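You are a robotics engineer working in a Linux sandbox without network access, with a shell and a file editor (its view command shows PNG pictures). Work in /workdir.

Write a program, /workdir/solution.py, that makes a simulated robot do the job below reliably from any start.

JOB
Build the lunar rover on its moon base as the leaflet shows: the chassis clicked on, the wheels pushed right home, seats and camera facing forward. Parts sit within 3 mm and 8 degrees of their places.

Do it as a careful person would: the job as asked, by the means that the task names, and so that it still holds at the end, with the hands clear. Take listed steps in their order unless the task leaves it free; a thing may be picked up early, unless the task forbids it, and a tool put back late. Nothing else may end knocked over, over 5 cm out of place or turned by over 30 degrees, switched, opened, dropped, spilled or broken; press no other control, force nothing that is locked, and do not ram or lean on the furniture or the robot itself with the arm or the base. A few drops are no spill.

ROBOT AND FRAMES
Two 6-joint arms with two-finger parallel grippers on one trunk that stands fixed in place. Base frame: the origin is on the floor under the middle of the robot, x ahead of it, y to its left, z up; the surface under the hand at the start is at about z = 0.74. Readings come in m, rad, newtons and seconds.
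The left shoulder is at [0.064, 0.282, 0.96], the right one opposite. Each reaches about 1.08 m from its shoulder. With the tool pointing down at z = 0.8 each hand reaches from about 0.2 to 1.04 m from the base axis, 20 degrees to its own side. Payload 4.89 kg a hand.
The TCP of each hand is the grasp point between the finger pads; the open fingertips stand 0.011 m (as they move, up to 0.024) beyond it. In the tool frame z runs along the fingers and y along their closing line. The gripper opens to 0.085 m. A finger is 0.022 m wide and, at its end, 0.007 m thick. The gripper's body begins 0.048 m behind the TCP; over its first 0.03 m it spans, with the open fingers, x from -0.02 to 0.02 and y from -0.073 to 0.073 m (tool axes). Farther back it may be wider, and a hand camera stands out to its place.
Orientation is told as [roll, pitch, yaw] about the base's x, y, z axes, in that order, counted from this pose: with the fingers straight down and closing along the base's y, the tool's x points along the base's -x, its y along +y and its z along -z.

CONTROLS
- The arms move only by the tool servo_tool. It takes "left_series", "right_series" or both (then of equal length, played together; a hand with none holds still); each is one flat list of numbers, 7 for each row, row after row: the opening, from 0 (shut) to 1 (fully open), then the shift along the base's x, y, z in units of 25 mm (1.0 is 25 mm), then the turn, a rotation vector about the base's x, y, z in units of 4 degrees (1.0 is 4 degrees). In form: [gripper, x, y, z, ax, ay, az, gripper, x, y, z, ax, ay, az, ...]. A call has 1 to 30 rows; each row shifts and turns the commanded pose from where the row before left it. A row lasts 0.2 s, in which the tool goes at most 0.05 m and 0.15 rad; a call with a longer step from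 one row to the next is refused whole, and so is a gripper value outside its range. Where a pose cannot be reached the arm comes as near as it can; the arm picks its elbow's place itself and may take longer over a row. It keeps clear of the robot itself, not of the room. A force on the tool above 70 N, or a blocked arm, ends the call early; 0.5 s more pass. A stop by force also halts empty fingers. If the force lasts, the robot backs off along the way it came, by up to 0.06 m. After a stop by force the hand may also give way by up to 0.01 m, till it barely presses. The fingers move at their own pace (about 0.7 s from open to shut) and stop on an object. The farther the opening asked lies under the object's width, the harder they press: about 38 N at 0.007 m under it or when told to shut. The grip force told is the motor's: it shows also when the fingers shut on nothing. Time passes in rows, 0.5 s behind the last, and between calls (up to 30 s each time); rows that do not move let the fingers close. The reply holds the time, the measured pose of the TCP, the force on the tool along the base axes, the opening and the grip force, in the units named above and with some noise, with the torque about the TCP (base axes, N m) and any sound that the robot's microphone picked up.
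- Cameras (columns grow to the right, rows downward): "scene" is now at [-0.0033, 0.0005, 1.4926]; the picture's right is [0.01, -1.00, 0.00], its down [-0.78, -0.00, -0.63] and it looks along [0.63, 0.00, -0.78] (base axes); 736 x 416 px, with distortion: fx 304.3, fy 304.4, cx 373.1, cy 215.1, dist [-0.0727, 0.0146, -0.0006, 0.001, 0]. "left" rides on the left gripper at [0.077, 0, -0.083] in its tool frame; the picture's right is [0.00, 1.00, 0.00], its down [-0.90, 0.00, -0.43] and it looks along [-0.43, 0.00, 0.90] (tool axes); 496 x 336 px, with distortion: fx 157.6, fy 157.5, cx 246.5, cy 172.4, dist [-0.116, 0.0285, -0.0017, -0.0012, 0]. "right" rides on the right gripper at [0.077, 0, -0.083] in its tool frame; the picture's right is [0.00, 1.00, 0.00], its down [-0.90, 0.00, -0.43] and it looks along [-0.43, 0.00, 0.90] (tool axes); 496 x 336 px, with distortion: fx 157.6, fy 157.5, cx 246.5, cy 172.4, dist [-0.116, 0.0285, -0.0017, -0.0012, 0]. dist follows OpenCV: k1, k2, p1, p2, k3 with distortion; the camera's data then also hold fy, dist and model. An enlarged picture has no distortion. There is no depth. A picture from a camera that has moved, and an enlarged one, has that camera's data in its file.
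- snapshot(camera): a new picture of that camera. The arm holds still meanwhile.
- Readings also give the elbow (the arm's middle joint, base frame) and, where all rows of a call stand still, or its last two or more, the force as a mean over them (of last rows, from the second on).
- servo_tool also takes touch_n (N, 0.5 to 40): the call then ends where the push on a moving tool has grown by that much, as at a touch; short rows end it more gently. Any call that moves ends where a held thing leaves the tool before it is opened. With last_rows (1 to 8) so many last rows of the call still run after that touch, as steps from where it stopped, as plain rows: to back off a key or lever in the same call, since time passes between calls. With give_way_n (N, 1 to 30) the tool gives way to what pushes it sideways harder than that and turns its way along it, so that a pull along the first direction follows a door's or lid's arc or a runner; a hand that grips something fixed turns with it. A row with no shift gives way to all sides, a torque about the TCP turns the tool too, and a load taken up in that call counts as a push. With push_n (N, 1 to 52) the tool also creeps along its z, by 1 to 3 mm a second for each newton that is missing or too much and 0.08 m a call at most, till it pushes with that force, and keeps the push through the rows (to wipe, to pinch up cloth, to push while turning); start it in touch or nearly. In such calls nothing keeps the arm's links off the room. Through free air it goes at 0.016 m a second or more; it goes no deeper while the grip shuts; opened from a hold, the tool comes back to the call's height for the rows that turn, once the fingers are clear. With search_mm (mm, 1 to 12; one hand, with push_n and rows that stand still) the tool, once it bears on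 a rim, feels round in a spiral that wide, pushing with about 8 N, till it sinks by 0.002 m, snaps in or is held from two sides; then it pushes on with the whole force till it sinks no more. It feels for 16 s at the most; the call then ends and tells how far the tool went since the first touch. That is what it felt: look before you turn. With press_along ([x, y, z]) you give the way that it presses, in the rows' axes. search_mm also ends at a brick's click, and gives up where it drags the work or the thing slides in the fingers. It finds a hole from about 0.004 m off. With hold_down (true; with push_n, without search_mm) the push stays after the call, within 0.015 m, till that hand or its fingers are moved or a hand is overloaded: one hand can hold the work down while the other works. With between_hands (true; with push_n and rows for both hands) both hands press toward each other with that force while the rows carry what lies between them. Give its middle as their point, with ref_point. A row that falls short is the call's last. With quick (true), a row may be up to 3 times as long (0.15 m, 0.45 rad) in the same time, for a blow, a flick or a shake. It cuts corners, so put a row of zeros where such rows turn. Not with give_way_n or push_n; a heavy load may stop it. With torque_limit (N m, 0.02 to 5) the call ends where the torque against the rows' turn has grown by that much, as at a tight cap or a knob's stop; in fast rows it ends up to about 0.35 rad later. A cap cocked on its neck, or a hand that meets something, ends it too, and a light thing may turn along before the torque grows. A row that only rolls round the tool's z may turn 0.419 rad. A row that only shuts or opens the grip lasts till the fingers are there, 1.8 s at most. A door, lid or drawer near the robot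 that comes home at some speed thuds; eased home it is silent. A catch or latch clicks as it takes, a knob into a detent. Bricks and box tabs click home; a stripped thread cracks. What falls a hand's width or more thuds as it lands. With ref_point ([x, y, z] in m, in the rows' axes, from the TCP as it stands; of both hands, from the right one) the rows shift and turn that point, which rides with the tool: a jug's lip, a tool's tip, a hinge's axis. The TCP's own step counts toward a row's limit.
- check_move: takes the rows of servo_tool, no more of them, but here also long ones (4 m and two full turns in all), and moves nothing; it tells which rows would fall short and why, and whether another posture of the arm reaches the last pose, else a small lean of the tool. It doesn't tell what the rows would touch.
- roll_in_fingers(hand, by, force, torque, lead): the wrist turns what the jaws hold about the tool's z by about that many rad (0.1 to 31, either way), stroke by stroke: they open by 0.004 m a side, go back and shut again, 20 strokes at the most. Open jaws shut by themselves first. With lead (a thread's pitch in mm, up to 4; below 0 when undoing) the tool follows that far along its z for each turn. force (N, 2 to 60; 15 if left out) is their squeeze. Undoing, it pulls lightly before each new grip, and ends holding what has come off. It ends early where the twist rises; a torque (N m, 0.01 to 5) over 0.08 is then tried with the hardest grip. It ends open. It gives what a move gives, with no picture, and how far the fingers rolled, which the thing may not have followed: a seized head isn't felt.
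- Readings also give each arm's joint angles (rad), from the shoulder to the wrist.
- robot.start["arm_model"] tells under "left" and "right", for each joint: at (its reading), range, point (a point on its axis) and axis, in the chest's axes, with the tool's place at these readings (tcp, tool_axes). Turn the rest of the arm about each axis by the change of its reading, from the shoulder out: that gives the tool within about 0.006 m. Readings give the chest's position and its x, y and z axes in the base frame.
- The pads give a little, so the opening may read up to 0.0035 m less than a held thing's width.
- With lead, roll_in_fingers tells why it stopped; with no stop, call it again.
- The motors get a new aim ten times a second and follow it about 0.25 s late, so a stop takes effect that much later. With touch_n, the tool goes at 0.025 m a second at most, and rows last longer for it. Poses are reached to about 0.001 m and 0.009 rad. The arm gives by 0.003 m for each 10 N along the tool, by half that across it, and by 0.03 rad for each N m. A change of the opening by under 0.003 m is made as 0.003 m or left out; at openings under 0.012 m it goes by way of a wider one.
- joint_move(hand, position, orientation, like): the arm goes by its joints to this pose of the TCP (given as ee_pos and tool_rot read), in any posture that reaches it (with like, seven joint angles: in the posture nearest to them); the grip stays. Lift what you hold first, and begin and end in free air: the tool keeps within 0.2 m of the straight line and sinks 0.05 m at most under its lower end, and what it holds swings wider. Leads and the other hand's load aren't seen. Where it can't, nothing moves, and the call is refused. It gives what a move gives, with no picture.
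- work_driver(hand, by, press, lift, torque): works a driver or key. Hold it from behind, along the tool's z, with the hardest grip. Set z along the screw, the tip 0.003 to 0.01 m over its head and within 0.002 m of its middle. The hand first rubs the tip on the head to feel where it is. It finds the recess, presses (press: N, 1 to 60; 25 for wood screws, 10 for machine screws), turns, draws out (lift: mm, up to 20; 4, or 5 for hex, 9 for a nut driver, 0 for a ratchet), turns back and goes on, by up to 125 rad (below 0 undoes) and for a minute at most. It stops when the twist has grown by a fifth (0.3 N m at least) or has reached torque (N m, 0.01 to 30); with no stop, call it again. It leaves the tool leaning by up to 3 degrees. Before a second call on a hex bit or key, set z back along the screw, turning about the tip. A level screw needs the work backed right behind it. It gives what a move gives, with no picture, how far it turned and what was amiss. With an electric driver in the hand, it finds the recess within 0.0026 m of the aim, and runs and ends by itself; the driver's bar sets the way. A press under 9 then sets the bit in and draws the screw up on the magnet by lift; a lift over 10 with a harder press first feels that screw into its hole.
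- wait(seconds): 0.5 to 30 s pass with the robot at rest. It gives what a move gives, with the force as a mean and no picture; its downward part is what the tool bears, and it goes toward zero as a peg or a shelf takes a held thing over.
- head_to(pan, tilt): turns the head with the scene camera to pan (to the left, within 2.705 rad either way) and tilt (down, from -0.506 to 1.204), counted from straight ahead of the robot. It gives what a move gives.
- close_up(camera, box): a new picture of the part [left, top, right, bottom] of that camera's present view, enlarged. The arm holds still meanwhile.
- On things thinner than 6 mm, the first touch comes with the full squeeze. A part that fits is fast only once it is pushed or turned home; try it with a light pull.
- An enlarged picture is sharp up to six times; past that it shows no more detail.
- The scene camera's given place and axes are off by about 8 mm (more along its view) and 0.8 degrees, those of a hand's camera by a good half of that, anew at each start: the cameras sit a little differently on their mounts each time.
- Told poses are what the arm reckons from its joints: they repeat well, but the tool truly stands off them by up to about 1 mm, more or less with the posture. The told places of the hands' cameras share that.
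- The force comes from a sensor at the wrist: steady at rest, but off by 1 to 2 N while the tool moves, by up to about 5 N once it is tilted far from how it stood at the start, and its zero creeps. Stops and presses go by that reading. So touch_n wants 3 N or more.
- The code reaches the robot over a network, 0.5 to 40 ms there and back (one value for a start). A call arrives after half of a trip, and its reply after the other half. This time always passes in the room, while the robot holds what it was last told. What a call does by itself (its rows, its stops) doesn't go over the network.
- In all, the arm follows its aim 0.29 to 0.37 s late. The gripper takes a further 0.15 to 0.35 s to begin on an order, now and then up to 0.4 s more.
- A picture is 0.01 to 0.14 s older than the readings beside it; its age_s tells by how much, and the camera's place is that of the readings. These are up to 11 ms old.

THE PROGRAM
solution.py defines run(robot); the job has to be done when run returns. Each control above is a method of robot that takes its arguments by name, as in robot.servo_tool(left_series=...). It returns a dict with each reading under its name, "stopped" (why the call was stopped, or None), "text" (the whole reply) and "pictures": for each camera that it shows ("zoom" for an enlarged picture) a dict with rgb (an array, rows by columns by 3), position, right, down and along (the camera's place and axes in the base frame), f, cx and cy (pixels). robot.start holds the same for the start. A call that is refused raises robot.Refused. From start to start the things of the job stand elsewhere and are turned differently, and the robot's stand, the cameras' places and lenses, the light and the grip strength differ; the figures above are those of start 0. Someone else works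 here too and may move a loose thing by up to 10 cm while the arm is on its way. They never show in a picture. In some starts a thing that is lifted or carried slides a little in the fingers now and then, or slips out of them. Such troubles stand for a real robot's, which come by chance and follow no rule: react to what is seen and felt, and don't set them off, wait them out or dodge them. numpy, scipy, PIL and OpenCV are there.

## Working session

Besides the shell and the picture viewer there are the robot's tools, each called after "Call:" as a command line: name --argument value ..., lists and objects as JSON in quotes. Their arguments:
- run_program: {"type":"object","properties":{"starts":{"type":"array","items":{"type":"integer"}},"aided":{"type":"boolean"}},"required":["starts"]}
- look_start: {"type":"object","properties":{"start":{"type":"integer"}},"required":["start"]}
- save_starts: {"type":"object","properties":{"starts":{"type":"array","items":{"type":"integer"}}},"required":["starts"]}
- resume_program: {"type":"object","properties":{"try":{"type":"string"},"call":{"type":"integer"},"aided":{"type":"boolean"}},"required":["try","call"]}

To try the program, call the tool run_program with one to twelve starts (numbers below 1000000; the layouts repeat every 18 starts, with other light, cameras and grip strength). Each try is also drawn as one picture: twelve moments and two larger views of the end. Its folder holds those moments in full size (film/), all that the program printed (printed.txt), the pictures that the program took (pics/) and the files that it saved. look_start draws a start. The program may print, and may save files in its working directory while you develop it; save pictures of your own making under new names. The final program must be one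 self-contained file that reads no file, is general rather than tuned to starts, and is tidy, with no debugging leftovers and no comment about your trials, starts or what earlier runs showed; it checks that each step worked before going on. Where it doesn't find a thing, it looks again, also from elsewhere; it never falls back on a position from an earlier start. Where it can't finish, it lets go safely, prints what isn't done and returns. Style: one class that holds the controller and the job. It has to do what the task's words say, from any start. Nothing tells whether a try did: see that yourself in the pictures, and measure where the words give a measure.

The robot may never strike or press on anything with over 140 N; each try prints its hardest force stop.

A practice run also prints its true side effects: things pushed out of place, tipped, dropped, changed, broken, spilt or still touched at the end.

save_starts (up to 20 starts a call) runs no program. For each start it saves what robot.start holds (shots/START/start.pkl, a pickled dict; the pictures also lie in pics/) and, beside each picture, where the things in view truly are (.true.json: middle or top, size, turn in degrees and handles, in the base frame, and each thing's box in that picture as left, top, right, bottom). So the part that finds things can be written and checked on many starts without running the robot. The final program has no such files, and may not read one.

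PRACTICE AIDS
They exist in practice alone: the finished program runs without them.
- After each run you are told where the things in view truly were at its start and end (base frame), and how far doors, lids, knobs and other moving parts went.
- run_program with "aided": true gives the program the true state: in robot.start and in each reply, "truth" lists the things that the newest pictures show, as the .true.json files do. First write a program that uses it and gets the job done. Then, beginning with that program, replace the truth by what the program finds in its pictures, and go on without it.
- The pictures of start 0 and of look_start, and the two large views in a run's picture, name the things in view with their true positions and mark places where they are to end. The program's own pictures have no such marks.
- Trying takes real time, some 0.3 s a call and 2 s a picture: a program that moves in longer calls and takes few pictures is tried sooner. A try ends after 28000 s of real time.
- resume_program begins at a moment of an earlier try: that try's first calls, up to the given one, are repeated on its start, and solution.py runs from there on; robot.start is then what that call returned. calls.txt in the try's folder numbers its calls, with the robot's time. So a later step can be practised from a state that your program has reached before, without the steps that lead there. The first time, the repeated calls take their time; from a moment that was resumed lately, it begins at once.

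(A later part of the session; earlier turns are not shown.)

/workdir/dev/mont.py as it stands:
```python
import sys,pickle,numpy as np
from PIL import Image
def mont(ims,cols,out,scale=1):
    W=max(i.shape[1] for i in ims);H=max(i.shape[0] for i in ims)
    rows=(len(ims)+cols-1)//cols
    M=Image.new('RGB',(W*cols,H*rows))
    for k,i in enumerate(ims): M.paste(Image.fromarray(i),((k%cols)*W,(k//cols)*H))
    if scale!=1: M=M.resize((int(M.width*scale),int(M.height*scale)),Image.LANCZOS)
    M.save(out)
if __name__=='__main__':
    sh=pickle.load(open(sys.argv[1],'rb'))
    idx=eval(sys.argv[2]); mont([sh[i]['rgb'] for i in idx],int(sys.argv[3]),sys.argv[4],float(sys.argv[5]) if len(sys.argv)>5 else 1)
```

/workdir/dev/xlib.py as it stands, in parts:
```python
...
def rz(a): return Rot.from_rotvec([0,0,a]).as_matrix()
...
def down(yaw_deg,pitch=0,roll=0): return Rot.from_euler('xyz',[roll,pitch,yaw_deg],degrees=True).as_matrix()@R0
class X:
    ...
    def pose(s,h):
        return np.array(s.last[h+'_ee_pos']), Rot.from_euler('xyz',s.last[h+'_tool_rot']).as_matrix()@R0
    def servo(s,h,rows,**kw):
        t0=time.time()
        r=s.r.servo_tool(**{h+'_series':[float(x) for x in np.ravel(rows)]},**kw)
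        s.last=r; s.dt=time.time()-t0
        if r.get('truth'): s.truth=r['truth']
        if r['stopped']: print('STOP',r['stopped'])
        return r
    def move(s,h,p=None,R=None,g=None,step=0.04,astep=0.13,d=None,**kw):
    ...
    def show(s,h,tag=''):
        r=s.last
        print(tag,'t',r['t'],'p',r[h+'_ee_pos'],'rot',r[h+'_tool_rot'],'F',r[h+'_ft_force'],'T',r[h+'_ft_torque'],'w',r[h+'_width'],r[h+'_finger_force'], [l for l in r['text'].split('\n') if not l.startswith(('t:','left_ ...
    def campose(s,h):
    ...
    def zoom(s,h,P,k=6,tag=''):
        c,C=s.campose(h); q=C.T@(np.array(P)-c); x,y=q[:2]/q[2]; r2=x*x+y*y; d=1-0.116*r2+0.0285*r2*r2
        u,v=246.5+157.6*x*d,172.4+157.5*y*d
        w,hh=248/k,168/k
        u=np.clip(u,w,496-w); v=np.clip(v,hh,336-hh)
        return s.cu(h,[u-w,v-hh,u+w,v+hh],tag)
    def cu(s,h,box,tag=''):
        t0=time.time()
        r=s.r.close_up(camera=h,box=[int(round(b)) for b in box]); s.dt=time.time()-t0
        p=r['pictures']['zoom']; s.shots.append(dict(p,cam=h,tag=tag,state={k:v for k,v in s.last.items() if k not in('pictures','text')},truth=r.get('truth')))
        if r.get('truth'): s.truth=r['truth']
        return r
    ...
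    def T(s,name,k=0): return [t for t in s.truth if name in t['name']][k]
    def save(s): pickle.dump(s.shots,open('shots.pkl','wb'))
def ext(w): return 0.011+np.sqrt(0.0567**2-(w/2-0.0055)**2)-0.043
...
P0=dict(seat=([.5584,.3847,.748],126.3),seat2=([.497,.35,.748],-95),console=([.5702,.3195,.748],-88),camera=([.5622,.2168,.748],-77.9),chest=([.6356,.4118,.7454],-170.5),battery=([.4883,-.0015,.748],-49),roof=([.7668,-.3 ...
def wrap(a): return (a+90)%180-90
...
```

```bash
cd /workdir; sed 's/\["\(left\|right\) joints allow[^"]*"//' runs/006_start0/printed.txt | head -36; python3 dev/mont.py runs/006_start0/shots.pkl "[5,6,7,9,10,11,12,14,15,16,17,19,20,21,22,24,25,26,27,29,30,31,32,34]" 4 /tmp/a.png 0.85
```

```text
  err [ 0.2   0.2  -0.13] [ 1.8 -2.4 -0.2]
grip t 5.8 p [0.558, 0.3845, 0.7766] rot [-0.002, 0.0, -0.937] F [-0.5, -0.4, -0.1] T [0.08, -0.05, 0.02] w 0.0187 37.7 , 'heard: crash']
seat t 8.0 p [0.5581, 0.3846, 0.8962] rot [-0.002, 0.0, -0.937] F [-0.1, 0.1, -0.9] T [-0.02, 0.0, 0.0] w 0.0187 37.7 ]
  err [ 0.   0.2 -0.3] [-2.  -0.1  2.1]
  err [-0.1  0.  -0. ] [-5.  -0.2  2.1]
  err [-0.1 -0.1 -0.1] [ 3.   0.1 -6.9]
grip t 48.5 p [0.5703, 0.3196, 0.784] rot [0.0, -0.004, -1.537] F [-0.3, 0.2, -0.1] T [0.0, -0.02, 0.02] w 0.03 37.7 ]
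console t 50.6 p [0.5702, 0.3196, 0.9034] rot [0.0, -0.004, -1.537] F [-0.2, -0.3, -0.6] T [0.04, 0.0, 0.0] w 0.03 37.8 ]
  err [-0.1   0.4  -0.88] [ 4.3 -1.1  5.4]
  err [-0.3  -0.6   0.42] [-4.9 -1.1 -5.6]
  err [0.   0.5  0.22] [ 3.3 -1.3  5.4]
grip t 91.9 p [0.5617, 0.217, 0.7932] rot [0.0, 0.005, -1.354] F [-0.2, 0.1, -0.1] T [0.0, -0.03, 0.02] w 0.02 38.2 ]
camera t 94.1 p [0.5616, 0.217, 0.9127] rot [0.0, 0.005, -1.354] F [-0.4, 0.2, -0.6] T [-0.01, -0.04, -0.01] w 0.02 37.9 ]
  err [0.2  0.6  0.14] [-4.2  2.8 -1.4]
  err [0.4  0.3  0.34] [ 6.8  3.4 -1.5]
  err [-0.6  -0.1  -0.46] [-2.7 -5.2 -1.5]
grip t 134.7 p [0.6722, 0.2708, 0.7701] rot [0.002, 0.002, -1.51] F [0.0, -0.1, 0.0] T [0.03, 0.03, 0.02] w 0.056 37.9 ]
chassis t 136.9 p [0.6717, 0.2707, 0.8898] rot [0.002, 0.002, -1.51] F [0.1, -0.3, -0.9] T [0.06, 0.02, 0.0] w 0.056 37.2 ]
  err [-0.1   0.2   0.47] [-3.3  3.8  3.8]
  err [-0.5  -0.1  -0.93] [ 4.   6.1 -5.2]
  err [ 0.3  -0.4   0.27] [-3.8 -3.3  1.8]
grip t 180.1 p [0.488, -0.0023, 0.777] rot [-0.002, 0.003, -0.855] F [0.3, 0.5, 0.3] T [-0.11, 0.05, 0.01] w 0.038 38.0 ]
battery t 182.3 p [0.488, -0.0022, 0.8972] rot [-0.002, 0.003, -0.855] F [-0.1, 0.1, 0.0] T [-0.02, -0.03, -0.01] w 0.038 37.6 ]
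  err [-0.1   0.1   0.14] [ 3.6  0.4 -2.9]
  err [0.   0.3  0.04] [-5.4  0.6 -2.9]
  err [ 0.   -1.1   0.04] [3.2 1.7 5.1]
grip t 222.0 p [0.7669, -0.3075, 0.7743] rot [0.002, -0.002, -0.483] F [0.3, 0.1, 0.5] T [-0.03, 0.04, 0.02] w 0.056 37.9 ]
roof t 224.2 p [0.7665, -0.3073, 0.8945] rot [0.002, -0.002, -0.483] F [0.4, 0.3, 0.1] T [-0.06, 0.06, -0.02] w 0.056 38.2 ]
  err [ 0.4  0.  -0.5] [ 2. -3. -5.]
  err [-0.5  0.4  0.6] [ 2. -2. -5.]
  err [ 0.4 -1.  -0.4] [ 3. -2.  3.]
grip t 265.9 p [0.4536, -0.314, 0.8027] rot [0.007, -0.005, -0.003] F [0.0, 0.0, 0.5] T [-0.01, -0.02, 0.01] w 0.012 37.8 ]
mast t 268.1 p [0.453, -0.3141, 0.9227] rot [0.007, -0.005, -0.003] F [0.4, 0.2, 0.1] T [-0.03, 0.04, -0.01] w 0.012 37.7 ]
  err [ 0.2 -0.1  0.2] [1. 0. 0.]
grip t 305.7 p [0.5789, -0.4177, 0.7745] rot [-0.001, 0.0, 0.0] F [0.4, -0.2, 1.5] T [0.04, 0.07, 0.01] w 0.0145 37.9 , 'heard: crash']
dish t 307.8 p [0.5787, -0.4176, 0.8946] rot [-0.001, 0.0, 0.0] F [0.4, -0.1, 0.0] T [0.0, 0.04, 0.01] w 0.0145 37.3 ]
```

View /tmp/a.png

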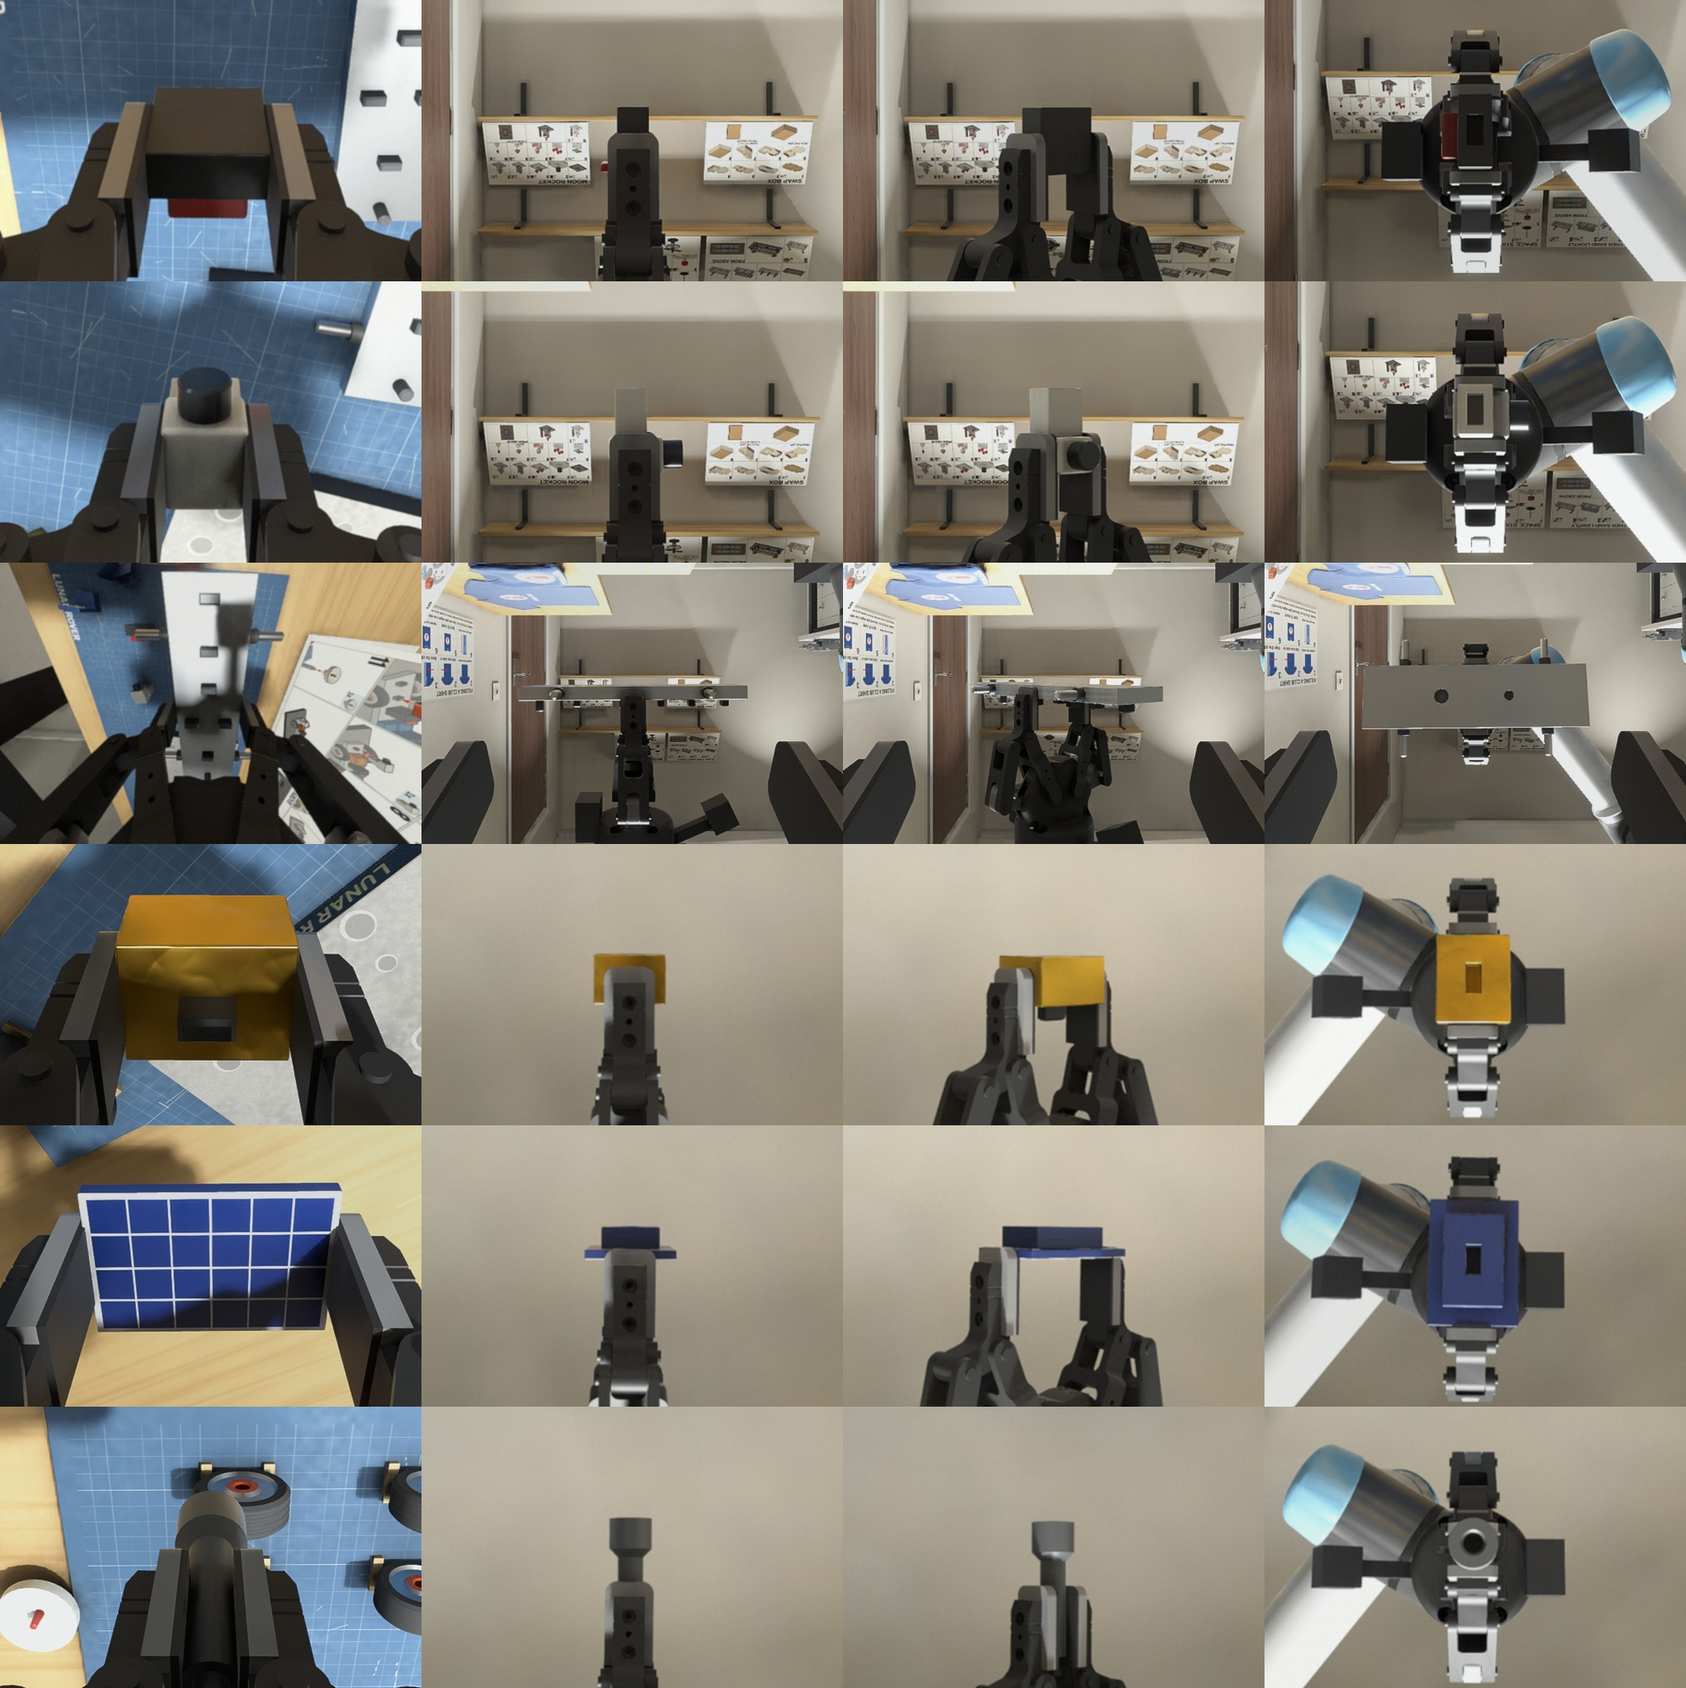

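```bash
cd /workdir; sed -i "s/if not l.startswith(('t:','left_','right_','chest','head'))/if not l.startswith(('t:','left','right','chest','head'))/" dev/xlib.py; cat dev/xlib.py - > solution.py <<'EOF'
def run(robot):
    x=X(robot); h='left'
    def rel():
        p,R=x.pose(h); return np.round(np.r_[(p-p0)*1e3,Rot.from_matrix(R@Rr.T).as_rotvec()*1e3],1)
    x.move(h,[.6,.2,.92],down(20)); x.move(h); p0,Rr=x.pose(h)
    def row(d=(0,0,0),w=(0,0,0)): return [1,*(np.array(d)/25),*(np.degrees(np.array(w)*1e-3)/4)]
    print('x steps .3')
    for i in range(10): x.servo(h,[row((.3,0,0))]); print(rel())
    print('rot steps 2')
    for i in range(10): x.servo(h,[row(w=(0,0,2))]); print(rel())
    p0,Rr=x.pose(h)
    print('out and back .2')
    for i in range(10): x.servo(h,[row((5,0,0)),row((-4.8,0,0))]); print(rel())
    p0,Rr=x.pose(h)
    print('z 5 with x .2, rot 1')
    for i in range(12): x.servo(h,[row((.2,0,5*(-1)**i),(1,0,0))]); print(rel())
    p0,Rr=x.pose(h)
    print('y 2.3')
    for i in range(8): x.servo(h,[row((0,2.3,0),(0,23,0))]); print(rel())
    for n,h,w,tip,dy in [('seat','left',.025,.004,0),('console','left',.03,.012,0),('dish','right',.048,.013,0),('wheel','right',.048,-.008,90)]:
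        p,yaw=P0[n]
        R=down(wrap(yaw+dy)); q=np.array(p)+[0,0,tip+ext(w)]
        x.move(h,q+[0,0,.09],R,g=min(1,(w+.018)/.085)); x.move(h,q,R)
        for u in (0,.5,1,1.5,2,3,4,5,6):
            x.move(h,g=(w+.005)/.085); x.move(h,g=(w-u*1e-3)/.085); r=x.last
            print(n,u,r[h+'_width'],r[h+'_finger_force'],'crash' in r['text'])
            if 'crash' in r['text']: break
        x.move(h,g=(w+.015)/.085); x.move(h,d=[0,0,.12])
EOF
```

```text
(no output)
```

Call:
run_program --starts '[0]'

```text
start 0: the program ran to its end; ended at 170 s after 140 calls; force stops 0; side effects: none; picture: runs/007_start0/film.png
truly, at the start (base frame, m): moon base middle [0.651, -0.018, 0.772], turned -95.0 degrees; rover wheel middle [0.497, -0.198, 0.772], turned -90.0 degrees; rover wheel middle [0.557, -0.198, 0.772], turned -90.0 degrees; rover wheel middle [0.497, -0.298, 0.772], turned -90.0 degrees; rover wheel middle [0.557, -0.298, 0.772], turned -90.0 degrees; rover seat middle [0.558, 0.384, 0.767], turned 127.0 degrees; rover seat middle [0.497, 0.35, 0.767], turned -95.0 degrees; control console middle [0.57, 0.315, 0.763], turned -88.0 degrees; sample chest middle [0.635, 0.414, 0.755], turned -170.0 degrees; rover camera middle [0.561, 0.223, 0.767], turned -78.0 degrees; battery block middle [0.488, -0.002, 0.763], turned -49.0 degrees; solar roof middle [0.767, -0.307, 0.755], turned -28.0 degrees; aerial mast middle [0.453, -0.314, 0.784], turned 7.0 degrees; aerial dish middle [0.579, -0.418, 0.755], turned -30.0 degrees; rover chassis middle [0.672, 0.27, 0.76], turned -87.0 degrees; rover leaflet middle [0.915, 0.114, 0.873], turned -92.0 degrees
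truly, at the end (base frame, m): moon base middle [0.651, -0.018, 0.772], turned -95.0 degrees; rover wheel middle [0.497, -0.198, 0.772], turned -90.0 degrees; rover wheel middle [0.557, -0.198, 0.772], turned -90.0 degrees; rover wheel middle [0.497, -0.298, 0.772], turned -90.0 degrees; rover wheel middle [0.557, -0.298, 0.772], turned -90.0 degrees; rover seat middle [0.559, 0.385, 0.767], turned 126.0 degrees; rover seat middle [0.497, 0.35, 0.767], turned -95.0 degrees; control console middle [0.57, 0.315, 0.763], turned -88.0 degrees; sample chest middle [0.635, 0.414, 0.755], turned -171.0 degrees; rover camera middle [0.561, 0.223, 0.767], turned -78.0 degrees; battery block middle [0.488, -0.002, 0.763], turned -49.0 degrees; solar roof middle [0.767, -0.307, 0.755], turned -28.0 degrees; aerial mast middle [0.453, -0.314, 0.784], turned 7.0 degrees; aerial dish middle [0.579, -0.418, 0.755], turned -31.0 degrees; rover chassis middle [0.672, 0.27, 0.76], turned -87.0 degrees; rover board middle [0.612, 0.0, 0.748], turned -90.0 degrees
 -0.2  0.   0.   0. ]
[ 1.9  0.1 -0.1  0.   0.   0. ]
[ 1.9  0.1 -0.1  0.   0.   0. ]
[ 1.9  0.1 -0.1  0.   0.   0. ]
[3.  0.1 0.1 0.  0.  0. ]
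[3.  0.1 0.1 0.  0.  0. ]
rot steps 2
[3.  0.1 0.1 0.  0.  0. ]
[ 3.   0.1  0.  -0.   0.   8. ]
[ 3.   0.1  0.1 -0.   0.   8. ]
[ 3.   0.1  0.  -0.   0.   8. ]
[ 3.   0.1  0.  -0.   0.   8. ]
[ 3.   0.1  0.  -0.   0.   8. ]
[ 3.   0.1  0.  -0.  -0.  17. ]
[ 3.   0.1  0.  -0.  -0.  17. ]
[ 3.   0.1  0.  -0.  -0.  17. ]
[ 3.   0.1  0.  -0.  -0.  17. ]
out and back .2
[0.5 0.  0.1 0.  0.  0. ]
[ 0.4 -0.1  0.2  0.   0.   0. ]
[ 0.7 -0.1  0.3  0.   0.   0. ]
[ 1.  -0.1  0.3  0.   0.   0. ]
[ 1.1  0.  -0.5  0.   0.   0. ]
[ 1.   0.  -0.3  0.   0.   0. ]
[ 1.3 -0.1 -0.3  0.   0.   0. ]
[ 1.5 -0.1 -0.1  0.   0.   0. ]
[ 2.  -0.2  0.   0.   0.   0. ]
[ 2.1 -0.3  0.2  0.   0.   0. ]
z 5 with x .2, rot 1
[0.4 0.6 4.7 0.  0.  0. ]
[ 0.1  0.8 -0.4  0.   0.   0. ]
[0.4 0.8 4.5 0.  0.  0. ]
[ 0.1  0.9 -0.6  0.   0.   0. ]
[ 1.5  0.8  4.8  9.8 -0.5  0. ]
[ 1.2  0.8 -0.2  9.8 -0.5  0. ]
[ 1.4  0.9  4.9  9.8 -0.5  0. ]
[ 1.3  0.8 -0.1  9.8 -0.5  0. ]
[ 1.4  0.9  4.9  9.8 -0.5  0. ]
[ 1.4  0.8 -0.1  9.8 -0.5  0. ]
[ 1.9  0.9  4.8  9.8 -0.5  0. ]
[ 2.6  0.8 -0.4  9.8 -0.5  0. ]
y 2.3
[-0.7  1.9 -0.1  5.6 24.6 -0.1]
[-0.5  4.   0.   3.9 43.2 -0.3]
[-0.1  6.7  0.   5.7 69.5 -0.8]
[-0.1  8.4  0.2  5.7 88.9  0.6]
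[ -0.5  11.    0.2   4.6 114.1  -0.2]
[-3.000e-01  1.320e+01  1.000e-01  5.500e+00  1.369e+02 -2.000e-01]
[1.000e-01 1.520e+01 2.000e-01 5.100e+00 1.572e+02 8.000e-01]
[ 2.000e-01  1.820e+01  1.000e-01  4.500e+00  1.837e+02 -7.000e-01]
seat 0 0.0253 0.0 False
seat 0.5 0.0248 2.9 False
seat 1 0.0248 3.7 False
seat 1.5 0.0248 18.0 False
seat 2 0.0248 18.2 False
seat 3 0.0248 17.8 False
seat 4 0.0248 17.8 False
seat 5 0.0248 21.5 False
seat 6 0.0248 23.3 False
console 0 0.0305 0.0 False
console 0.5 0.03 1.7 False
console 1 0.03 3.7 False
console 1.5 0.03 16.6 False
console 2 0.03 17.7 False
console 3 0.03 17.2 False
console 4 0.03 18.5 False
console 5 0.03 21.2 False
console 6 0.03 22.0 False
dish 0 0.048 0.1 False
dish 0.5 0.048 1.2 False
dish 1 0.048 3.0 False
dish 1.5 0.048 3.6 False
dish 2 0.048 17.3 False
dish 3 0.048 17.5 False
dish 4 0.048 17.9 False
dish 5 0.048 18.4 False
dish 6 0.048 22.3 False
wheel 0 0.048 0.1 False
wheel 0.5 0.048 0.2 False
wheel 1 0.0475 2.5 False
wheel 1.5 0.0475 3.8 False
wheel 2 0.0475 18.3 False
wheel 3 0.0475 16.8 False
wheel 4 0.0475 17.4 False
wheel 5 0.0475 18.3 False
wheel 6 0.0475 21.8 False
```

```bash
cd /workdir; cat $(ls -d runs/* | tail -1)/printed.txt | head -70
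```

```text
x steps .3
[0.  0.1 0.  0.  0.  0. ]
[ 0.7  0.1 -0.2  0.   0.   0. ]
[ 0.7  0.1 -0.1  0.   0.   0. ]
[ 0.7  0.1 -0.1  0.   0.   0. ]
[ 1.9  0.1 -0.2  0.   0.   0. ]
[ 1.9  0.1 -0.1  0.   0.   0. ]
[ 1.9  0.1 -0.1  0.   0.   0. ]
[ 1.9  0.1 -0.1  0.   0.   0. ]
[3.  0.1 0.1 0.  0.  0. ]
[3.  0.1 0.1 0.  0.  0. ]
rot steps 2
[3.  0.1 0.1 0.  0.  0. ]
[ 3.   0.1  0.  -0.   0.   8. ]
[ 3.   0.1  0.1 -0.   0.   8. ]
[ 3.   0.1  0.  -0.   0.   8. ]
[ 3.   0.1  0.  -0.   0.   8. ]
[ 3.   0.1  0.  -0.   0.   8. ]
[ 3.   0.1  0.  -0.  -0.  17. ]
[ 3.   0.1  0.  -0.  -0.  17. ]
[ 3.   0.1  0.  -0.  -0.  17. ]
[ 3.   0.1  0.  -0.  -0.  17. ]
out and back .2
[0.5 0.  0.1 0.  0.  0. ]
[ 0.4 -0.1  0.2  0.   0.   0. ]
[ 0.7 -0.1  0.3  0.   0.   0. ]
[ 1.  -0.1  0.3  0.   0.   0. ]
[ 1.1  0.  -0.5  0.   0.   0. ]
[ 1.   0.  -0.3  0.   0.   0. ]
[ 1.3 -0.1 -0.3  0.   0.   0. ]
[ 1.5 -0.1 -0.1  0.   0.   0. ]
[ 2.  -0.2  0.   0.   0.   0. ]
[ 2.1 -0.3  0.2  0.   0.   0. ]
z 5 with x .2, rot 1
[0.4 0.6 4.7 0.  0.  0. ]
[ 0.1  0.8 -0.4  0.   0.   0. ]
[0.4 0.8 4.5 0.  0.  0. ]
[ 0.1  0.9 -0.6  0.   0.   0. ]
[ 1.5  0.8  4.8  9.8 -0.5  0. ]
[ 1.2  0.8 -0.2  9.8 -0.5  0. ]
[ 1.4  0.9  4.9  9.8 -0.5  0. ]
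[ 1.3  0.8 -0.1  9.8 -0.5  0. ]
[ 1.4  0.9  4.9  9.8 -0.5  0. ]
[ 1.4  0.8 -0.1  9.8 -0.5  0. ]
[ 1.9  0.9  4.8  9.8 -0.5  0. ]
[ 2.6  0.8 -0.4  9.8 -0.5  0. ]
y 2.3
[-0.7  1.9 -0.1  5.6 24.6 -0.1]
[-0.5  4.   0.   3.9 43.2 -0.3]
[-0.1  6.7  0.   5.7 69.5 -0.8]
[-0.1  8.4  0.2  5.7 88.9  0.6]
[ -0.5  11.    0.2   4.6 114.1  -0.2]
[-3.000e-01  1.320e+01  1.000e-01  5.500e+00  1.369e+02 -2.000e-01]
[1.000e-01 1.520e+01 2.000e-01 5.100e+00 1.572e+02 8.000e-01]
[ 2.000e-01  1.820e+01  1.000e-01  4.500e+00  1.837e+02 -7.000e-01]
seat 0 0.0253 0.0 False
seat 0.5 0.0248 2.9 False
seat 1 0.0248 3.7 False
seat 1.5 0.0248 18.0 False
seat 2 0.0248 18.2 False
seat 3 0.0248 17.8 False
seat 4 0.0248 17.8 False
seat 5 0.0248 21.5 False
seat 6 0.0248 23.3 False
console 0 0.0305 0.0 False
console 0.5 0.03 1.7 False
console 1 0.03 3.7 False
console 1.5 0.03 16.6 False
console 2 0.03 17.7 False
console 3 0.03 17.2 False
```

```bash
cd /workdir; cat >> dev/xlib.py <<'EOF'
def grab(x,h,p,yaw,w,tip,under=.003):
    R=down(yaw); q=np.array(p)+[0,0,tip+ext(w)]
    x.move(h,q+[0,0,.09],R,g=min(1,(w+.014)/.085)); x.move(h,q,R)
    x.move(h,g=(w-under)/.085); x.show(h,'grip'); q2,R2=x.pose(h)
    d=np.array(p)-q2; d-=R2[:,1]*(d@R2[:,1])
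    return R2.T@d
def near(x,h,p,R,tol=.0003):
    for i in range(8):
        x.move(h,p,R); e=np.array(p)-x.pose(h)[0]
        if np.abs(e).max()<tol*1.5 and i: break
        if i: x.move(h,d=[0.002,0.002,.004])
    print('near',i,np.round(e*1e3,1))
def probe(x,h,d,n,fmax,goal):
    d=np.array(d); F0=np.array(x.last[h+'_ft_force'])
    for i in range(n):
        r=x.servo(h,[[x.grip[h],*(d*.0011/.025),0,0,0]]); F=np.array(r[h+'_ft_force'])-F0
        print('  ',np.round((x.pose(h)[0]-goal)*1e3,1),np.round(F,1),[l for l in r['text'].split('\n') if 'heard' in l])
        if -F@d>fmax or r['stopped']: break
B=np.array([.6511,-.0175,.748]); BY=-94.3
def onbase(v): return B+rz(np.radians(BY))@np.array(v)*1e-3
EOF
cat dev/xlib.py - > solution.py <<'EOF'
def run(robot):
    x=X(robot); h='left'
    p,yaw=P0['chassis']
    o=grab(x,h,p,yaw,.056,.0015,.006); x.move(h,d=[0,0,.08])
    R=down(BY); goal=onbase([0,0,39])-R@o
    x.move(h,goal+[0,0,.04],R); near(x,h,goal+[0,0,.011],R); probe(x,h,[0,0,-1],25,30,goal)
    x.move(h,g=.85); x.move(h,d=[0,0,.1]); x.zoom(h,onbase([0,0,39]),2,'a'); print(x.T('chassis'),x.T('base'))
    x.move(h,[.55,.35,1.],down(0)); h='right'
    p,yaw=P0['wheel']
    o=grab(x,h,p,0,.048,-.008); x.move(h,d=[0,0,.08])
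    R=down(BY+90); ax=rz(np.radians(BY))[:,1]; goal=onbase([64.5,-43,45])-R@o
    x.move(h,goal-ax*.025+[0,0,.05],R); near(x,h,goal-ax*.022,R); x.zoom(h,onbase([64.5,-43,45]),3,'w'); probe(x,h,ax,35,25,goal)
    x.move(h,g=.75); x.move(h,d=[0,0,.1]); x.zoom(h,onbase([64.5,-43,45]),3,'a'); print(x.T('wheel'),x.T('chassis'),x.T('base'))
    x.save()
EOF
```

```text
(no output)
```

Call:
run_program --starts '[0]' --aided true

```text
start 0: the program ran to its end; ended at 88 s after 86 calls; force stops 0; side effects: none; picture: runs/008_start0/film.png
truly, at the start (base frame, m): moon base middle [0.651, -0.018, 0.772], turned -95.0 degrees; rover wheel middle [0.497, -0.198, 0.772], turned -90.0 degrees; rover wheel middle [0.557, -0.198, 0.772], turned -90.0 degrees; rover wheel middle [0.497, -0.298, 0.772], turned -90.0 degrees; rover wheel middle [0.557, -0.298, 0.772], turned -90.0 degrees; rover seat middle [0.558, 0.384, 0.767], turned 127.0 degrees; rover seat middle [0.497, 0.35, 0.767], turned -95.0 degrees; control console middle [0.57, 0.315, 0.763], turned -88.0 degrees; sample chest middle [0.635, 0.414, 0.755], turned -170.0 degrees; rover camera middle [0.561, 0.223, 0.767], turned -78.0 degrees; battery block middle [0.488, -0.002, 0.763], turned -49.0 degrees; solar roof middle [0.767, -0.307, 0.755], turned -28.0 degrees; aerial mast middle [0.453, -0.314, 0.784], turned 7.0 degrees; aerial dish middle [0.579, -0.418, 0.755], turned -30.0 degrees; rover chassis middle [0.672, 0.27, 0.76], turned -87.0 degrees; rover leaflet middle [0.915, 0.114, 0.873], turned -92.0 degrees
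truly, at the end (base frame, m): moon base middle [0.661, -0.018, 0.772], turned -92.0 degrees; rover wheel middle [0.616, -0.081, 0.794], turned -92.0 degrees; rover wheel middle [0.557, -0.198, 0.772], turned -90.0 degrees; rover wheel middle [0.497, -0.299, 0.772], turned -90.0 degrees; rover wheel middle [0.557, -0.298, 0.772], turned -90.0 degrees; rover seat middle [0.558, 0.384, 0.767], turned 127.0 degrees; rover seat middle [0.497, 0.35, 0.767], turned -95.0 degrees; control console middle [0.57, 0.315, 0.763], turned -88.0 degrees; sample chest middle [0.635, 0.414, 0.755], turned -170.0 degrees; rover camera middle [0.561, 0.223, 0.767], turned -78.0 degrees; battery block middle [0.488, -0.002, 0.763], turned -49.0 degrees; solar roof middle [0.767, -0.307, 0.755], turned -28.0 degrees; aerial mast middle [0.453, -0.314, 0.784], turned 7.0 degrees; aerial dish middle [0.579, -0.418, 0.755], turned -30.0 degrees; rover chassis middle [0.661, -0.018, 0.801], turned -91.0 degrees; rover board middle [0.612, 0.0, 0.748], turned -90.0 degrees
.9] [-3.5  3.2 22.1] []
   [ 0.5 -0.5 -2.2] [-3.3  2.9 22.1] []
   [ 0.6 -0.7 -3.9] [-3.   0.3 21.7] []
   [ 0.2 -0.7 -4.7] [-3.   0.6 21.4] []
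   [ 0.4 -0.7 -5.7] [-2.5  0.1 21.9] []
{'name': 'rover chassis', 'centre': [0.651, -0.018, 0.801], 'size': [0.2, 0.105, 0.024], 'yaw': -95.0, 'tilt': 0, 'foot_top_z': [0.789, 0.813]} {'name': 'moon base', 'centre': [0.651, -0.018, 0.772], 'size': [0.25, 0.17, 0.048], 'yaw': -95.0, 'tilt': 0, 'foot_top_z': [0.748, 0.796]}
grip t 46.9 p [0.4969, -0.1986, 0.785] rot [-0.002, 0.0, 0.0] F [0.2, 0.1, 0.4] T [0.0, 0.01, 0.0] w 0.0475 17.5 []
near 2 [ 0.1 -0.1 -0.2]
   [-20.9   1.8  -0.1] [-0.4  0.3  0.1] []
   [-20.3   2.   -0.1] [-0.5  0.1 -0.2] []
   [-18.9   2.    0.1] [-0.4  0.3  0. ] []
   [-18.    1.8  -0.1] [-0.5  0.3  0.2] []
   [-16.5   1.    0.1] [-0.6  0.5  0.1] []
   [-16.3   1.    0.2] [-2.8  0.4  1.2] []
   [-14.5   1.    0.7] [0.1 0.3 0.6] []
   [-13.3   1.    0.4] [-0.8  0.3  0.6] []
   [-12.3   0.9   0.5] [-0.7  0.4  0.3] []
   [-11.3   1.    0.2] [-0.6 -0.2  0.2] []
   [-10.1   0.9   0.5] [-0.6  0.4  0.2] []
   [-9.1  0.8  0.4] [-1.1  0.2 -0.1] []
   [-8.3  0.7  0.3] [-1.2 -0.2  0.1] []
   [-7.   0.8  0.3] [-1.  -0.2  0.3] []
   [-5.6  0.3  0.3] [-1.2  0.5  0.3] []
   [-4.4 -0.   0.5] [-0.9  0.1  0. ] []
   [-3.5 -0.1  0.6] [-0.7  0.3  0.3] []
   [-2.4 -0.   0.6] [-0.6  0.2  0.6] []
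   [-1.5  0.2  0.3] [-0.8  0.1  0.3] []
   [ 0.  -0.   0.6] [-1.1  0.4  0.6] []
   [ 0.1 -0.   0.6] [-3.9 -0.1  1.1] []
   [ 0.1 -0.   0.6] [-6.5 -0.2  1.5] []
   [0.2 0.1 0.6] [-9.8 -0.6  2.2] []
   [ 0.3 -0.   0.6] [-12.2   1.5   2.4] []
   [ 1.5 -0.2  0.6] [-12.3   0.9   2.4] []
   [ 2.3 -0.3  0.4] [-12.9  -1.3   2.8] []
   [ 4.  -0.8  0.6] [-12.4  -1.4   1.8] []
   [ 4.9 -1.1  0.5] [-12.9  -1.7   2.2] []
   [ 5.8 -1.1  0.5] [-13.4  -1.5   2.6] []
   [ 6.7 -1.4  0.4] [-12.5  -1.2   2. ] []
   [ 7.8 -1.7  0.4] [-12.7  -1.4   1.8] []
   [ 9.4 -1.9  0.5] [-11.6  -1.4   2. ] []
   [10.1 -2.   0.3] [-14.1  -3.7   3.9] []
   [11.6 -2.3  0.6] [-11.3  -1.8   1.8] []
   [13.4 -2.4  0.7] [-11.8  -3.7   1.7] []
{'name': 'rover wheel', 'centre': [0.616, -0.081, 0.794], 'size': [0.048, 0.048, 0.018], 'yaw': -92.0, 'tilt': 90, 'foot_top_z': [0.766, 0.823]} {'name': 'rover chassis', 'centre': [0.661, -0.018, 0.801], 'size': [0.2, 0.105, 0.024], 'yaw': -91.0, 'tilt': 0, 'foot_top_z': [0.789, 0.813]} {'name': 'moon base', 'centre': [0.661, -0.018, 0.772], 'size': [0.25, 0.17, 0.048], 'yaw': -92.0, 'tilt': 0, 'foot_top_z': [0.748, 0.796]}
```

```bash
cd /workdir; head -c 2500 $(ls -d runs/* | tail -1)/printed.txt; python3 dev/mont.py $(ls -d runs/* | tail -1)/shots.pkl "range(3)" 3 /tmp/a.png
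```

```text
grip t 6.4 p [0.6722, 0.271, 0.7699] rot [-0.005, 0.0, -1.508] F [0.1, 0.4, -0.1] T [-0.08, 0.04, 0.03] w 0.056 22.4 []
near 2 [0.2 0.2 0.2]
   [-0.2 -0.3 10.6] [-0.2 -0.3  0.2] []
   [-0.3 -0.3  9. ] [-0.2 -0.2  0.3] []
   [-0.5 -0.2  7.6] [-0.3 -0.3  0.7] []
   [-0.3 -0.   7.2] [0.4 1.3 2.4] []
   [ 0.2 -0.1  5.3] [ 1.1 -0.2  0.5] []
   [ 0.2 -0.1  5.3] [ 1.  -0.2  0.2] []
   [-0.1 -0.   3.3] [ 0.  -0.1  0.5] []
   [0.1 0.1 2.2] [-0.3 -0.3  1. ] []
   [-0.  -0.   1.8] [ 2.1 -0.3  1.6] []
   [ 0.2 -0.2  1.5] [ 0.5 -0.7  3. ] []
   [ 0.2 -0.2  1.4] [-0.2  0.   5.7] []
   [ 0.3 -0.2  1.4] [-0.7 -0.1  8.1] []
   [ 0.3 -0.3  1.3] [-1.4  0.2 10. ] []
   [ 0.3 -0.3  1.3] [ 0.7  0.5 11.6] []
   [ 0.3 -0.2  1.3] [ 0.2  1.2 13.5] []
   [ 0.3 -0.2  1.2] [-1.1  2.  17.4] []
   [ 0.3 -0.2  1.1] [-2.   2.6 19.5] []
   [ 0.3 -0.1  0.9] [-2.7  2.9 21. ] []
   [ 0.4 -0.2  0.7] [-3.   2.9 21.3] []
   [ 0.5 -0.3  0. ] [-3.2  3.  22.2] []
   [ 0.5 -0.5 -0.9] [-3.5  3.2 22.1] []
   [ 0.5 -0.5 -2.2] [-3.3  2.9 22.1] []
   [ 0.6 -0.7 -3.9] [-3.   0.3 21.7] []
   [ 0.2 -0.7 -4.7] [-3.   0.6 21.4] []
   [ 0.4 -0.7 -5.7] [-2.5  0.1 21.9] []
{'name': 'rover chassis', 'centre': [0.651, -0.018, 0.801], 'size': [0.2, 0.105, 0.024], 'yaw': -95.0, 'tilt': 0, 'foot_top_z': [0.789, 0.813]} {'name': 'moon base', 'centre': [0.651, -0.018, 0.772], 'size': [0.25, 0.17, 0.048], 'yaw': -95.0, 'tilt': 0, 'foot_top_z': [0.748, 0.796]}
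grip t 46.9 p [0.4969, -0.1986, 0.785] rot [-0.002, 0.0, 0.0] F [0.2, 0.1, 0.4] T [0.0, 0.01, 0.0] w 0.0475 17.5 []
near 2 [ 0.1 -0.1 -0.2]
   [-20.9   1.8  -0.1] [-0.4  0.3  0.1] []
   [-20.3   2.   -0.1] [-0.5  0.1 -0.2] []
   [-18.9   2.    0.1] [-0.4  0.3  0. ] []
   [-18.    1.8  -0.1] [-0.5  0.3  0.2] []
   [-16.5   1.    0.1] [-0.6  0.5  0.1] []
   [-16.3   1.    0.2] [-2.8  0.4  1.2] []
   [-14.5   1.    0.7] [0.1 0.3 0.6] []
   [-13.3   1.    0.4] [-0.8  0.3  0.6] []
   [-12.3   0.9   0.5] [-0.7  0.4  0.3] []
   [-11.3   1.    0.2] [-0.6 -0.2  0.2] []
   [-10.1   0.9   0.5] [-0.6  0.4  0.2] []
   [-9.1  0.8  0.4] [-1.1  0.2 -0.1] []
   [-8.3  0.7  0.3] [-1.2 -0.2  0.1] []
   [-7.   0.8  0.3] [-1.  -0.2  0.3] []
   [-5.6  0.3  0.3] [-1.2  0.5  0.3] []
   [-4.4 -0.   0.5] [-0.9  0.1  0. ] []
   [-3.5 -0.1  0.6] [-0.7  0.3  0.3] []
   [-2.4 -0.   0.6] [-0.6  0.2  0.6] []
   [-1.5  0.2  0.3] [-0.8  0.1  0.3] []
   [ 0.  -0.   0.6] [-1.1  0.4  0.6] []
   [ 0.1 -0.   0.6] [-3.9 -0.1  1.1] []
   [ 0.1 -0.   0.6] [-6.5 -0.2  1.5] []
   [0.2 0.1 0.6] [-9.8 -0.6  2.
```

View /tmp/a.png

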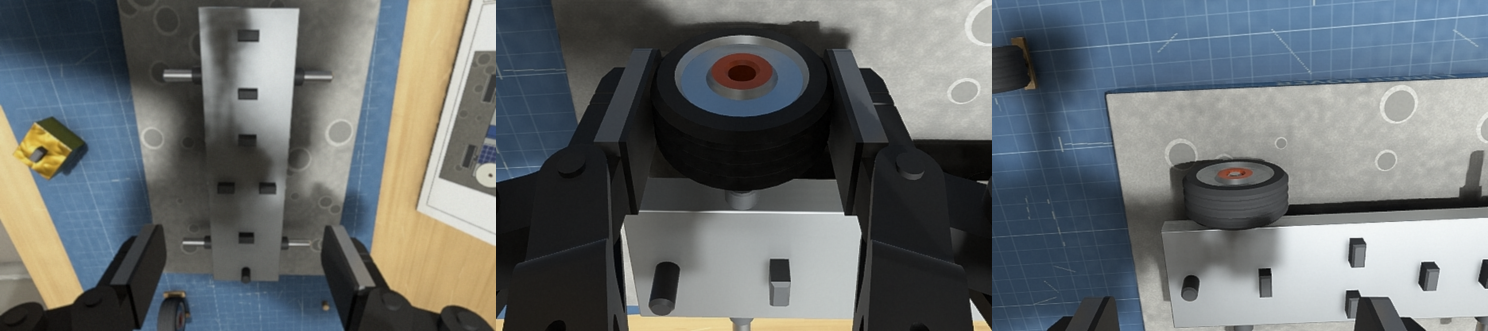

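```bash
cd /workdir; sed -n '34,42p' runs/008_start0/calls.txt | cut -c1-200; cat dev/xlib.py - > solution.py <<'EOF'
def run(robot):
    x=X(robot); h='left'
    R=down(BY); goal=onbase([-8,0,52])+[0,0,ext(0)]
    x.move(h,goal+[0,0,.04],R,g=0); x.move(h,goal+[0,0,.003],R); probe(x,h,[0,0,-1],25,48,goal)
    x.zoom(h,onbase([0,0,39]),2,'a'); print(x.T('chassis'))
    h='right'
    p,yaw=P0['wheel']
    o=grab(x,h,p,0,.048,-.008); x.move(h,d=[0,0,.08])
    x.move('left',d=[0,0,.05]); 
    g=onbase([-110,0,20])+[0,0,ext(0)]
    x.move('left',g+[0,0,.1],down(0,0,-25)); x.move('left',g+[0,0.012,.004]); r=x.servo('left',[[0]*7]*3,push_n=35,hold_down=True,press_along=[0,0,-1]); x.show('left','hold')
    R=down(BY+90); ax=rz(np.radians(BY))[:,1]; goal=onbase([64.5,-43,46])-R@o
    x.move(h,goal-ax*.025+[0,0,.05],R); near(x,h,goal-ax*.022,R); x.move(h,goal-ax*.004); probe(x,h,ax,20,35,goal)
    x.move(h,g=.75); x.move(h,d=[0,0,.1]); x.zoom(h,onbase([64.5,-43,45]),5,'a'); print(x.T('wheel'),x.T('chassis'),x.T('base'));x.show('left','hold')
    x.cu('scene',[300,130,460,260])
    x.save()
EOF
```

```text
34 35.7 s servo_tool
35 37.4 s servo_tool
36 38.7 s servo_tool
37 38.7 s close_up
38 42.0 s servo_tool
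39 44.1 s servo_tool
40 45.4 s servo_tool
41 46.9 s servo_tool
42 47.9 s servo_tool
```

Call:
resume_program --try "008_start0" --call 37 --aided true

```text
start 0: the program ran to its end; ended at 105 s after 66 calls; force stops 0; side effects: rv base is still touched; picture: runs/009_start0/film.png
truly, at the start (base frame, m): moon base middle [0.651, -0.018, 0.772], turned -95.0 degrees; rover wheel middle [0.497, -0.198, 0.772], turned -90.0 degrees; rover wheel middle [0.557, -0.198, 0.772], turned -90.0 degrees; rover wheel middle [0.497, -0.298, 0.772], turned -90.0 degrees; rover wheel middle [0.557, -0.298, 0.772], turned -90.0 degrees; rover seat middle [0.558, 0.384, 0.767], turned 127.0 degrees; rover seat middle [0.497, 0.35, 0.767], turned -95.0 degrees; control console middle [0.57, 0.315, 0.763], turned -88.0 degrees; sample chest middle [0.635, 0.414, 0.755], turned -170.0 degrees; rover camera middle [0.561, 0.223, 0.767], turned -78.0 degrees; battery block middle [0.488, -0.002, 0.763], turned -49.0 degrees; solar roof middle [0.767, -0.307, 0.755], turned -28.0 degrees; aerial mast middle [0.453, -0.314, 0.784], turned 7.0 degrees; aerial dish middle [0.579, -0.418, 0.755], turned -30.0 degrees; rover chassis middle [0.672, 0.27, 0.76], turned -87.0 degrees; rover leaflet middle [0.915, 0.114, 0.873], turned -92.0 degrees
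truly, at the end (base frame, m): moon base middle [0.66, -0.02, 0.772], turned -91.0 degrees; rover wheel middle [0.615, -0.083, 0.793], turned -92.0 degrees; rover wheel middle [0.558, -0.199, 0.772], turned -90.0 degrees; rover wheel middle [0.498, -0.299, 0.772], turned -90.0 degrees; rover wheel middle [0.558, -0.299, 0.772], turned -90.0 degrees; rover seat middle [0.559, 0.384, 0.767], turned 127.0 degrees; rover seat middle [0.498, 0.35, 0.767], turned -95.0 degrees; control console middle [0.571, 0.315, 0.763], turned -88.0 degrees; sample chest middle [0.636, 0.414, 0.755], turned -169.0 degrees; rover camera middle [0.562, 0.222, 0.767], turned -78.0 degrees; battery block middle [0.489, -0.002, 0.763], turned -49.0 degrees; solar roof middle [0.768, -0.307, 0.755], turned -28.0 degrees; aerial mast middle [0.454, -0.314, 0.784], turned 7.0 degrees; aerial dish middle [0.579, -0.418, 0.755], turned -30.0 degrees; rover chassis middle [0.66, -0.02, 0.8], turned -91.0 degrees; rover board middle [0.613, 0.0, 0.748], turned -90.0 degrees
  [-0.1 -0.7 -0.1] [-3.3  2.3 14.8] []
   [-0.1 -0.7 -0.1] [-4.   2.7 16.6] []
   [-0.1 -0.7 -0.2] [-4.5  2.7 18.5] []
   [-0.1 -0.7 -0.2] [-5.4  3.5 20.7] []
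   [-0.4 -0.7 -1.2] [-6.   3.8 21.2] ['heard: snap']
   [-0.3 -0.7 -1.2] [-5.5  3.8 22.7] []
   [-0.3 -0.7 -1.2] [-6.1  3.9 25.1] []
   [-0.3 -0.7 -1.2] [-6.5  4.6 26.9] []
   [-0.3 -0.7 -1.3] [-7.   4.8 28.9] []
   [-0.3 -0.7 -1.3] [-8.1  5.  33.2] []
   [-0.3 -0.7 -1.3] [-8.5  5.1 35.4] []
   [-0.3 -0.7 -1.3] [-8.9  5.5 37.3] []
   [-0.2 -0.7 -1.3] [-9.7  6.2 39.5] []
   [-0.2 -0.8 -1.4] [-10.    6.5  41.3] []
   [-0.2 -0.8 -1.4] [-10.5   6.8  43.4] []
   [-0.2 -0.8 -1.4] [-11.    6.7  45.6] []
   [-0.1 -0.8 -1.4] [-11.3   7.4  47.4] []
{'name': 'rover chassis', 'centre': [0.651, -0.018, 0.8], 'size': [0.2, 0.105, 0.024], 'yaw': -95.0, 'tilt': 0, 'foot_top_z': [0.787, 0.812]}
grip t 69.0 p [0.4985, -0.1985, 0.7851] rot [0.002, 0.007, 0.0] F [-0.2, -0.3, 1.8] T [-0.07, 0.01, 0.02] w 0.0475 17.0 []
hold t 77.3 p [0.6599, 0.1048, 0.7913] rot [-0.443, -0.002, -0.002] F [-7.0, 1.2, 28.5] T [-0.06, 0.26, -0.04] w 0.0 30.7 []
near 2 [ 0.1 -0.2  0.1]
   [-3.1  0.2 -1.4] [-0.3 -0.5 -0.9] []
   [-2.4  0.2 -1.5] [-0.2 -0.3 -1.1] []
   [-1.3 -0.  -1.3] [-0.6 -0.6 -0.9] []
   [-0.3 -0.2 -1.5] [-0.4 -0.3 -1. ] []
   [ 0.2 -0.2 -1.5] [-2.6 -0.2 -0.7] []
   [ 0.4  0.1 -1.5] [-5.5 -0.6 -0.2] []
   [ 0.6 -0.  -1.5] [-8.2  2.   0. ] []
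   [ 0.8 -0.1 -1.5] [-11.2   1.6   0.3] []
   [ 1.5 -0.6 -1.5] [-12.9   0.9   1.1] []
   [ 1.8 -0.7 -1.5] [-14.3  -1.4   2. ] []
   [ 2.9 -0.8 -1.6] [-16.1  -2.1   2.4] []
   [ 3.8 -1.3 -1.5] [-15.9  -2.2   1.6] []
   [ 4.7 -1.9 -1.3] [-15.2  -1.8   1.5] []
   [ 6.2 -2.4 -1.6] [-14.8  -3.5   2. ] []
   [ 6.7 -2.5 -1.6] [-16.7  -4.1   2.5] []
   [ 9.4 -3.4 -1.5] [-13.2  -5.7   0.8] []
   [ 9.7 -3.4 -1.5] [-15.7  -6.5   2.2] []
   [10.8 -3.6 -1.7] [-15.8  -4.8   1.8] []
   [11.3 -3.7 -1.7] [-17.7  -6.8   2.5] []
   [13.5 -4.1 -1.9] [-15.9  -7.9   1.9] []
{'name': 'rover wheel', 'centre': [0.615, -0.083, 0.793], 'size': [0.048, 0.048, 0.018], 'yaw': -92.0, 'tilt': 90, 'foot_top_z': [0.765, 0.822]} {'name': 'rover chassis', 'centre': [0.66, -0.02, 0.8], 'size': [0.2, 0.105, 0.024], 'yaw': -91.0, 'tilt': 0, 'foot_top_z': [0.788, 0.812]} {'name': 'moon base', 'centre': [0.66, -0.02, 0.772], 'size': [0.25, 0.17, 0.048], 'yaw': -91.0, 'tilt': 0, 'foot_top_z': [0.748, 0.796]}
hold t 105.3 p [0.661, 0.1048, 0.791] rot [-0.447, -0.005, 0.0] F [-3.3, 0.6, 34.2] T [-0.06, 0.21, 0.03] w 0.0 30.9 []
```

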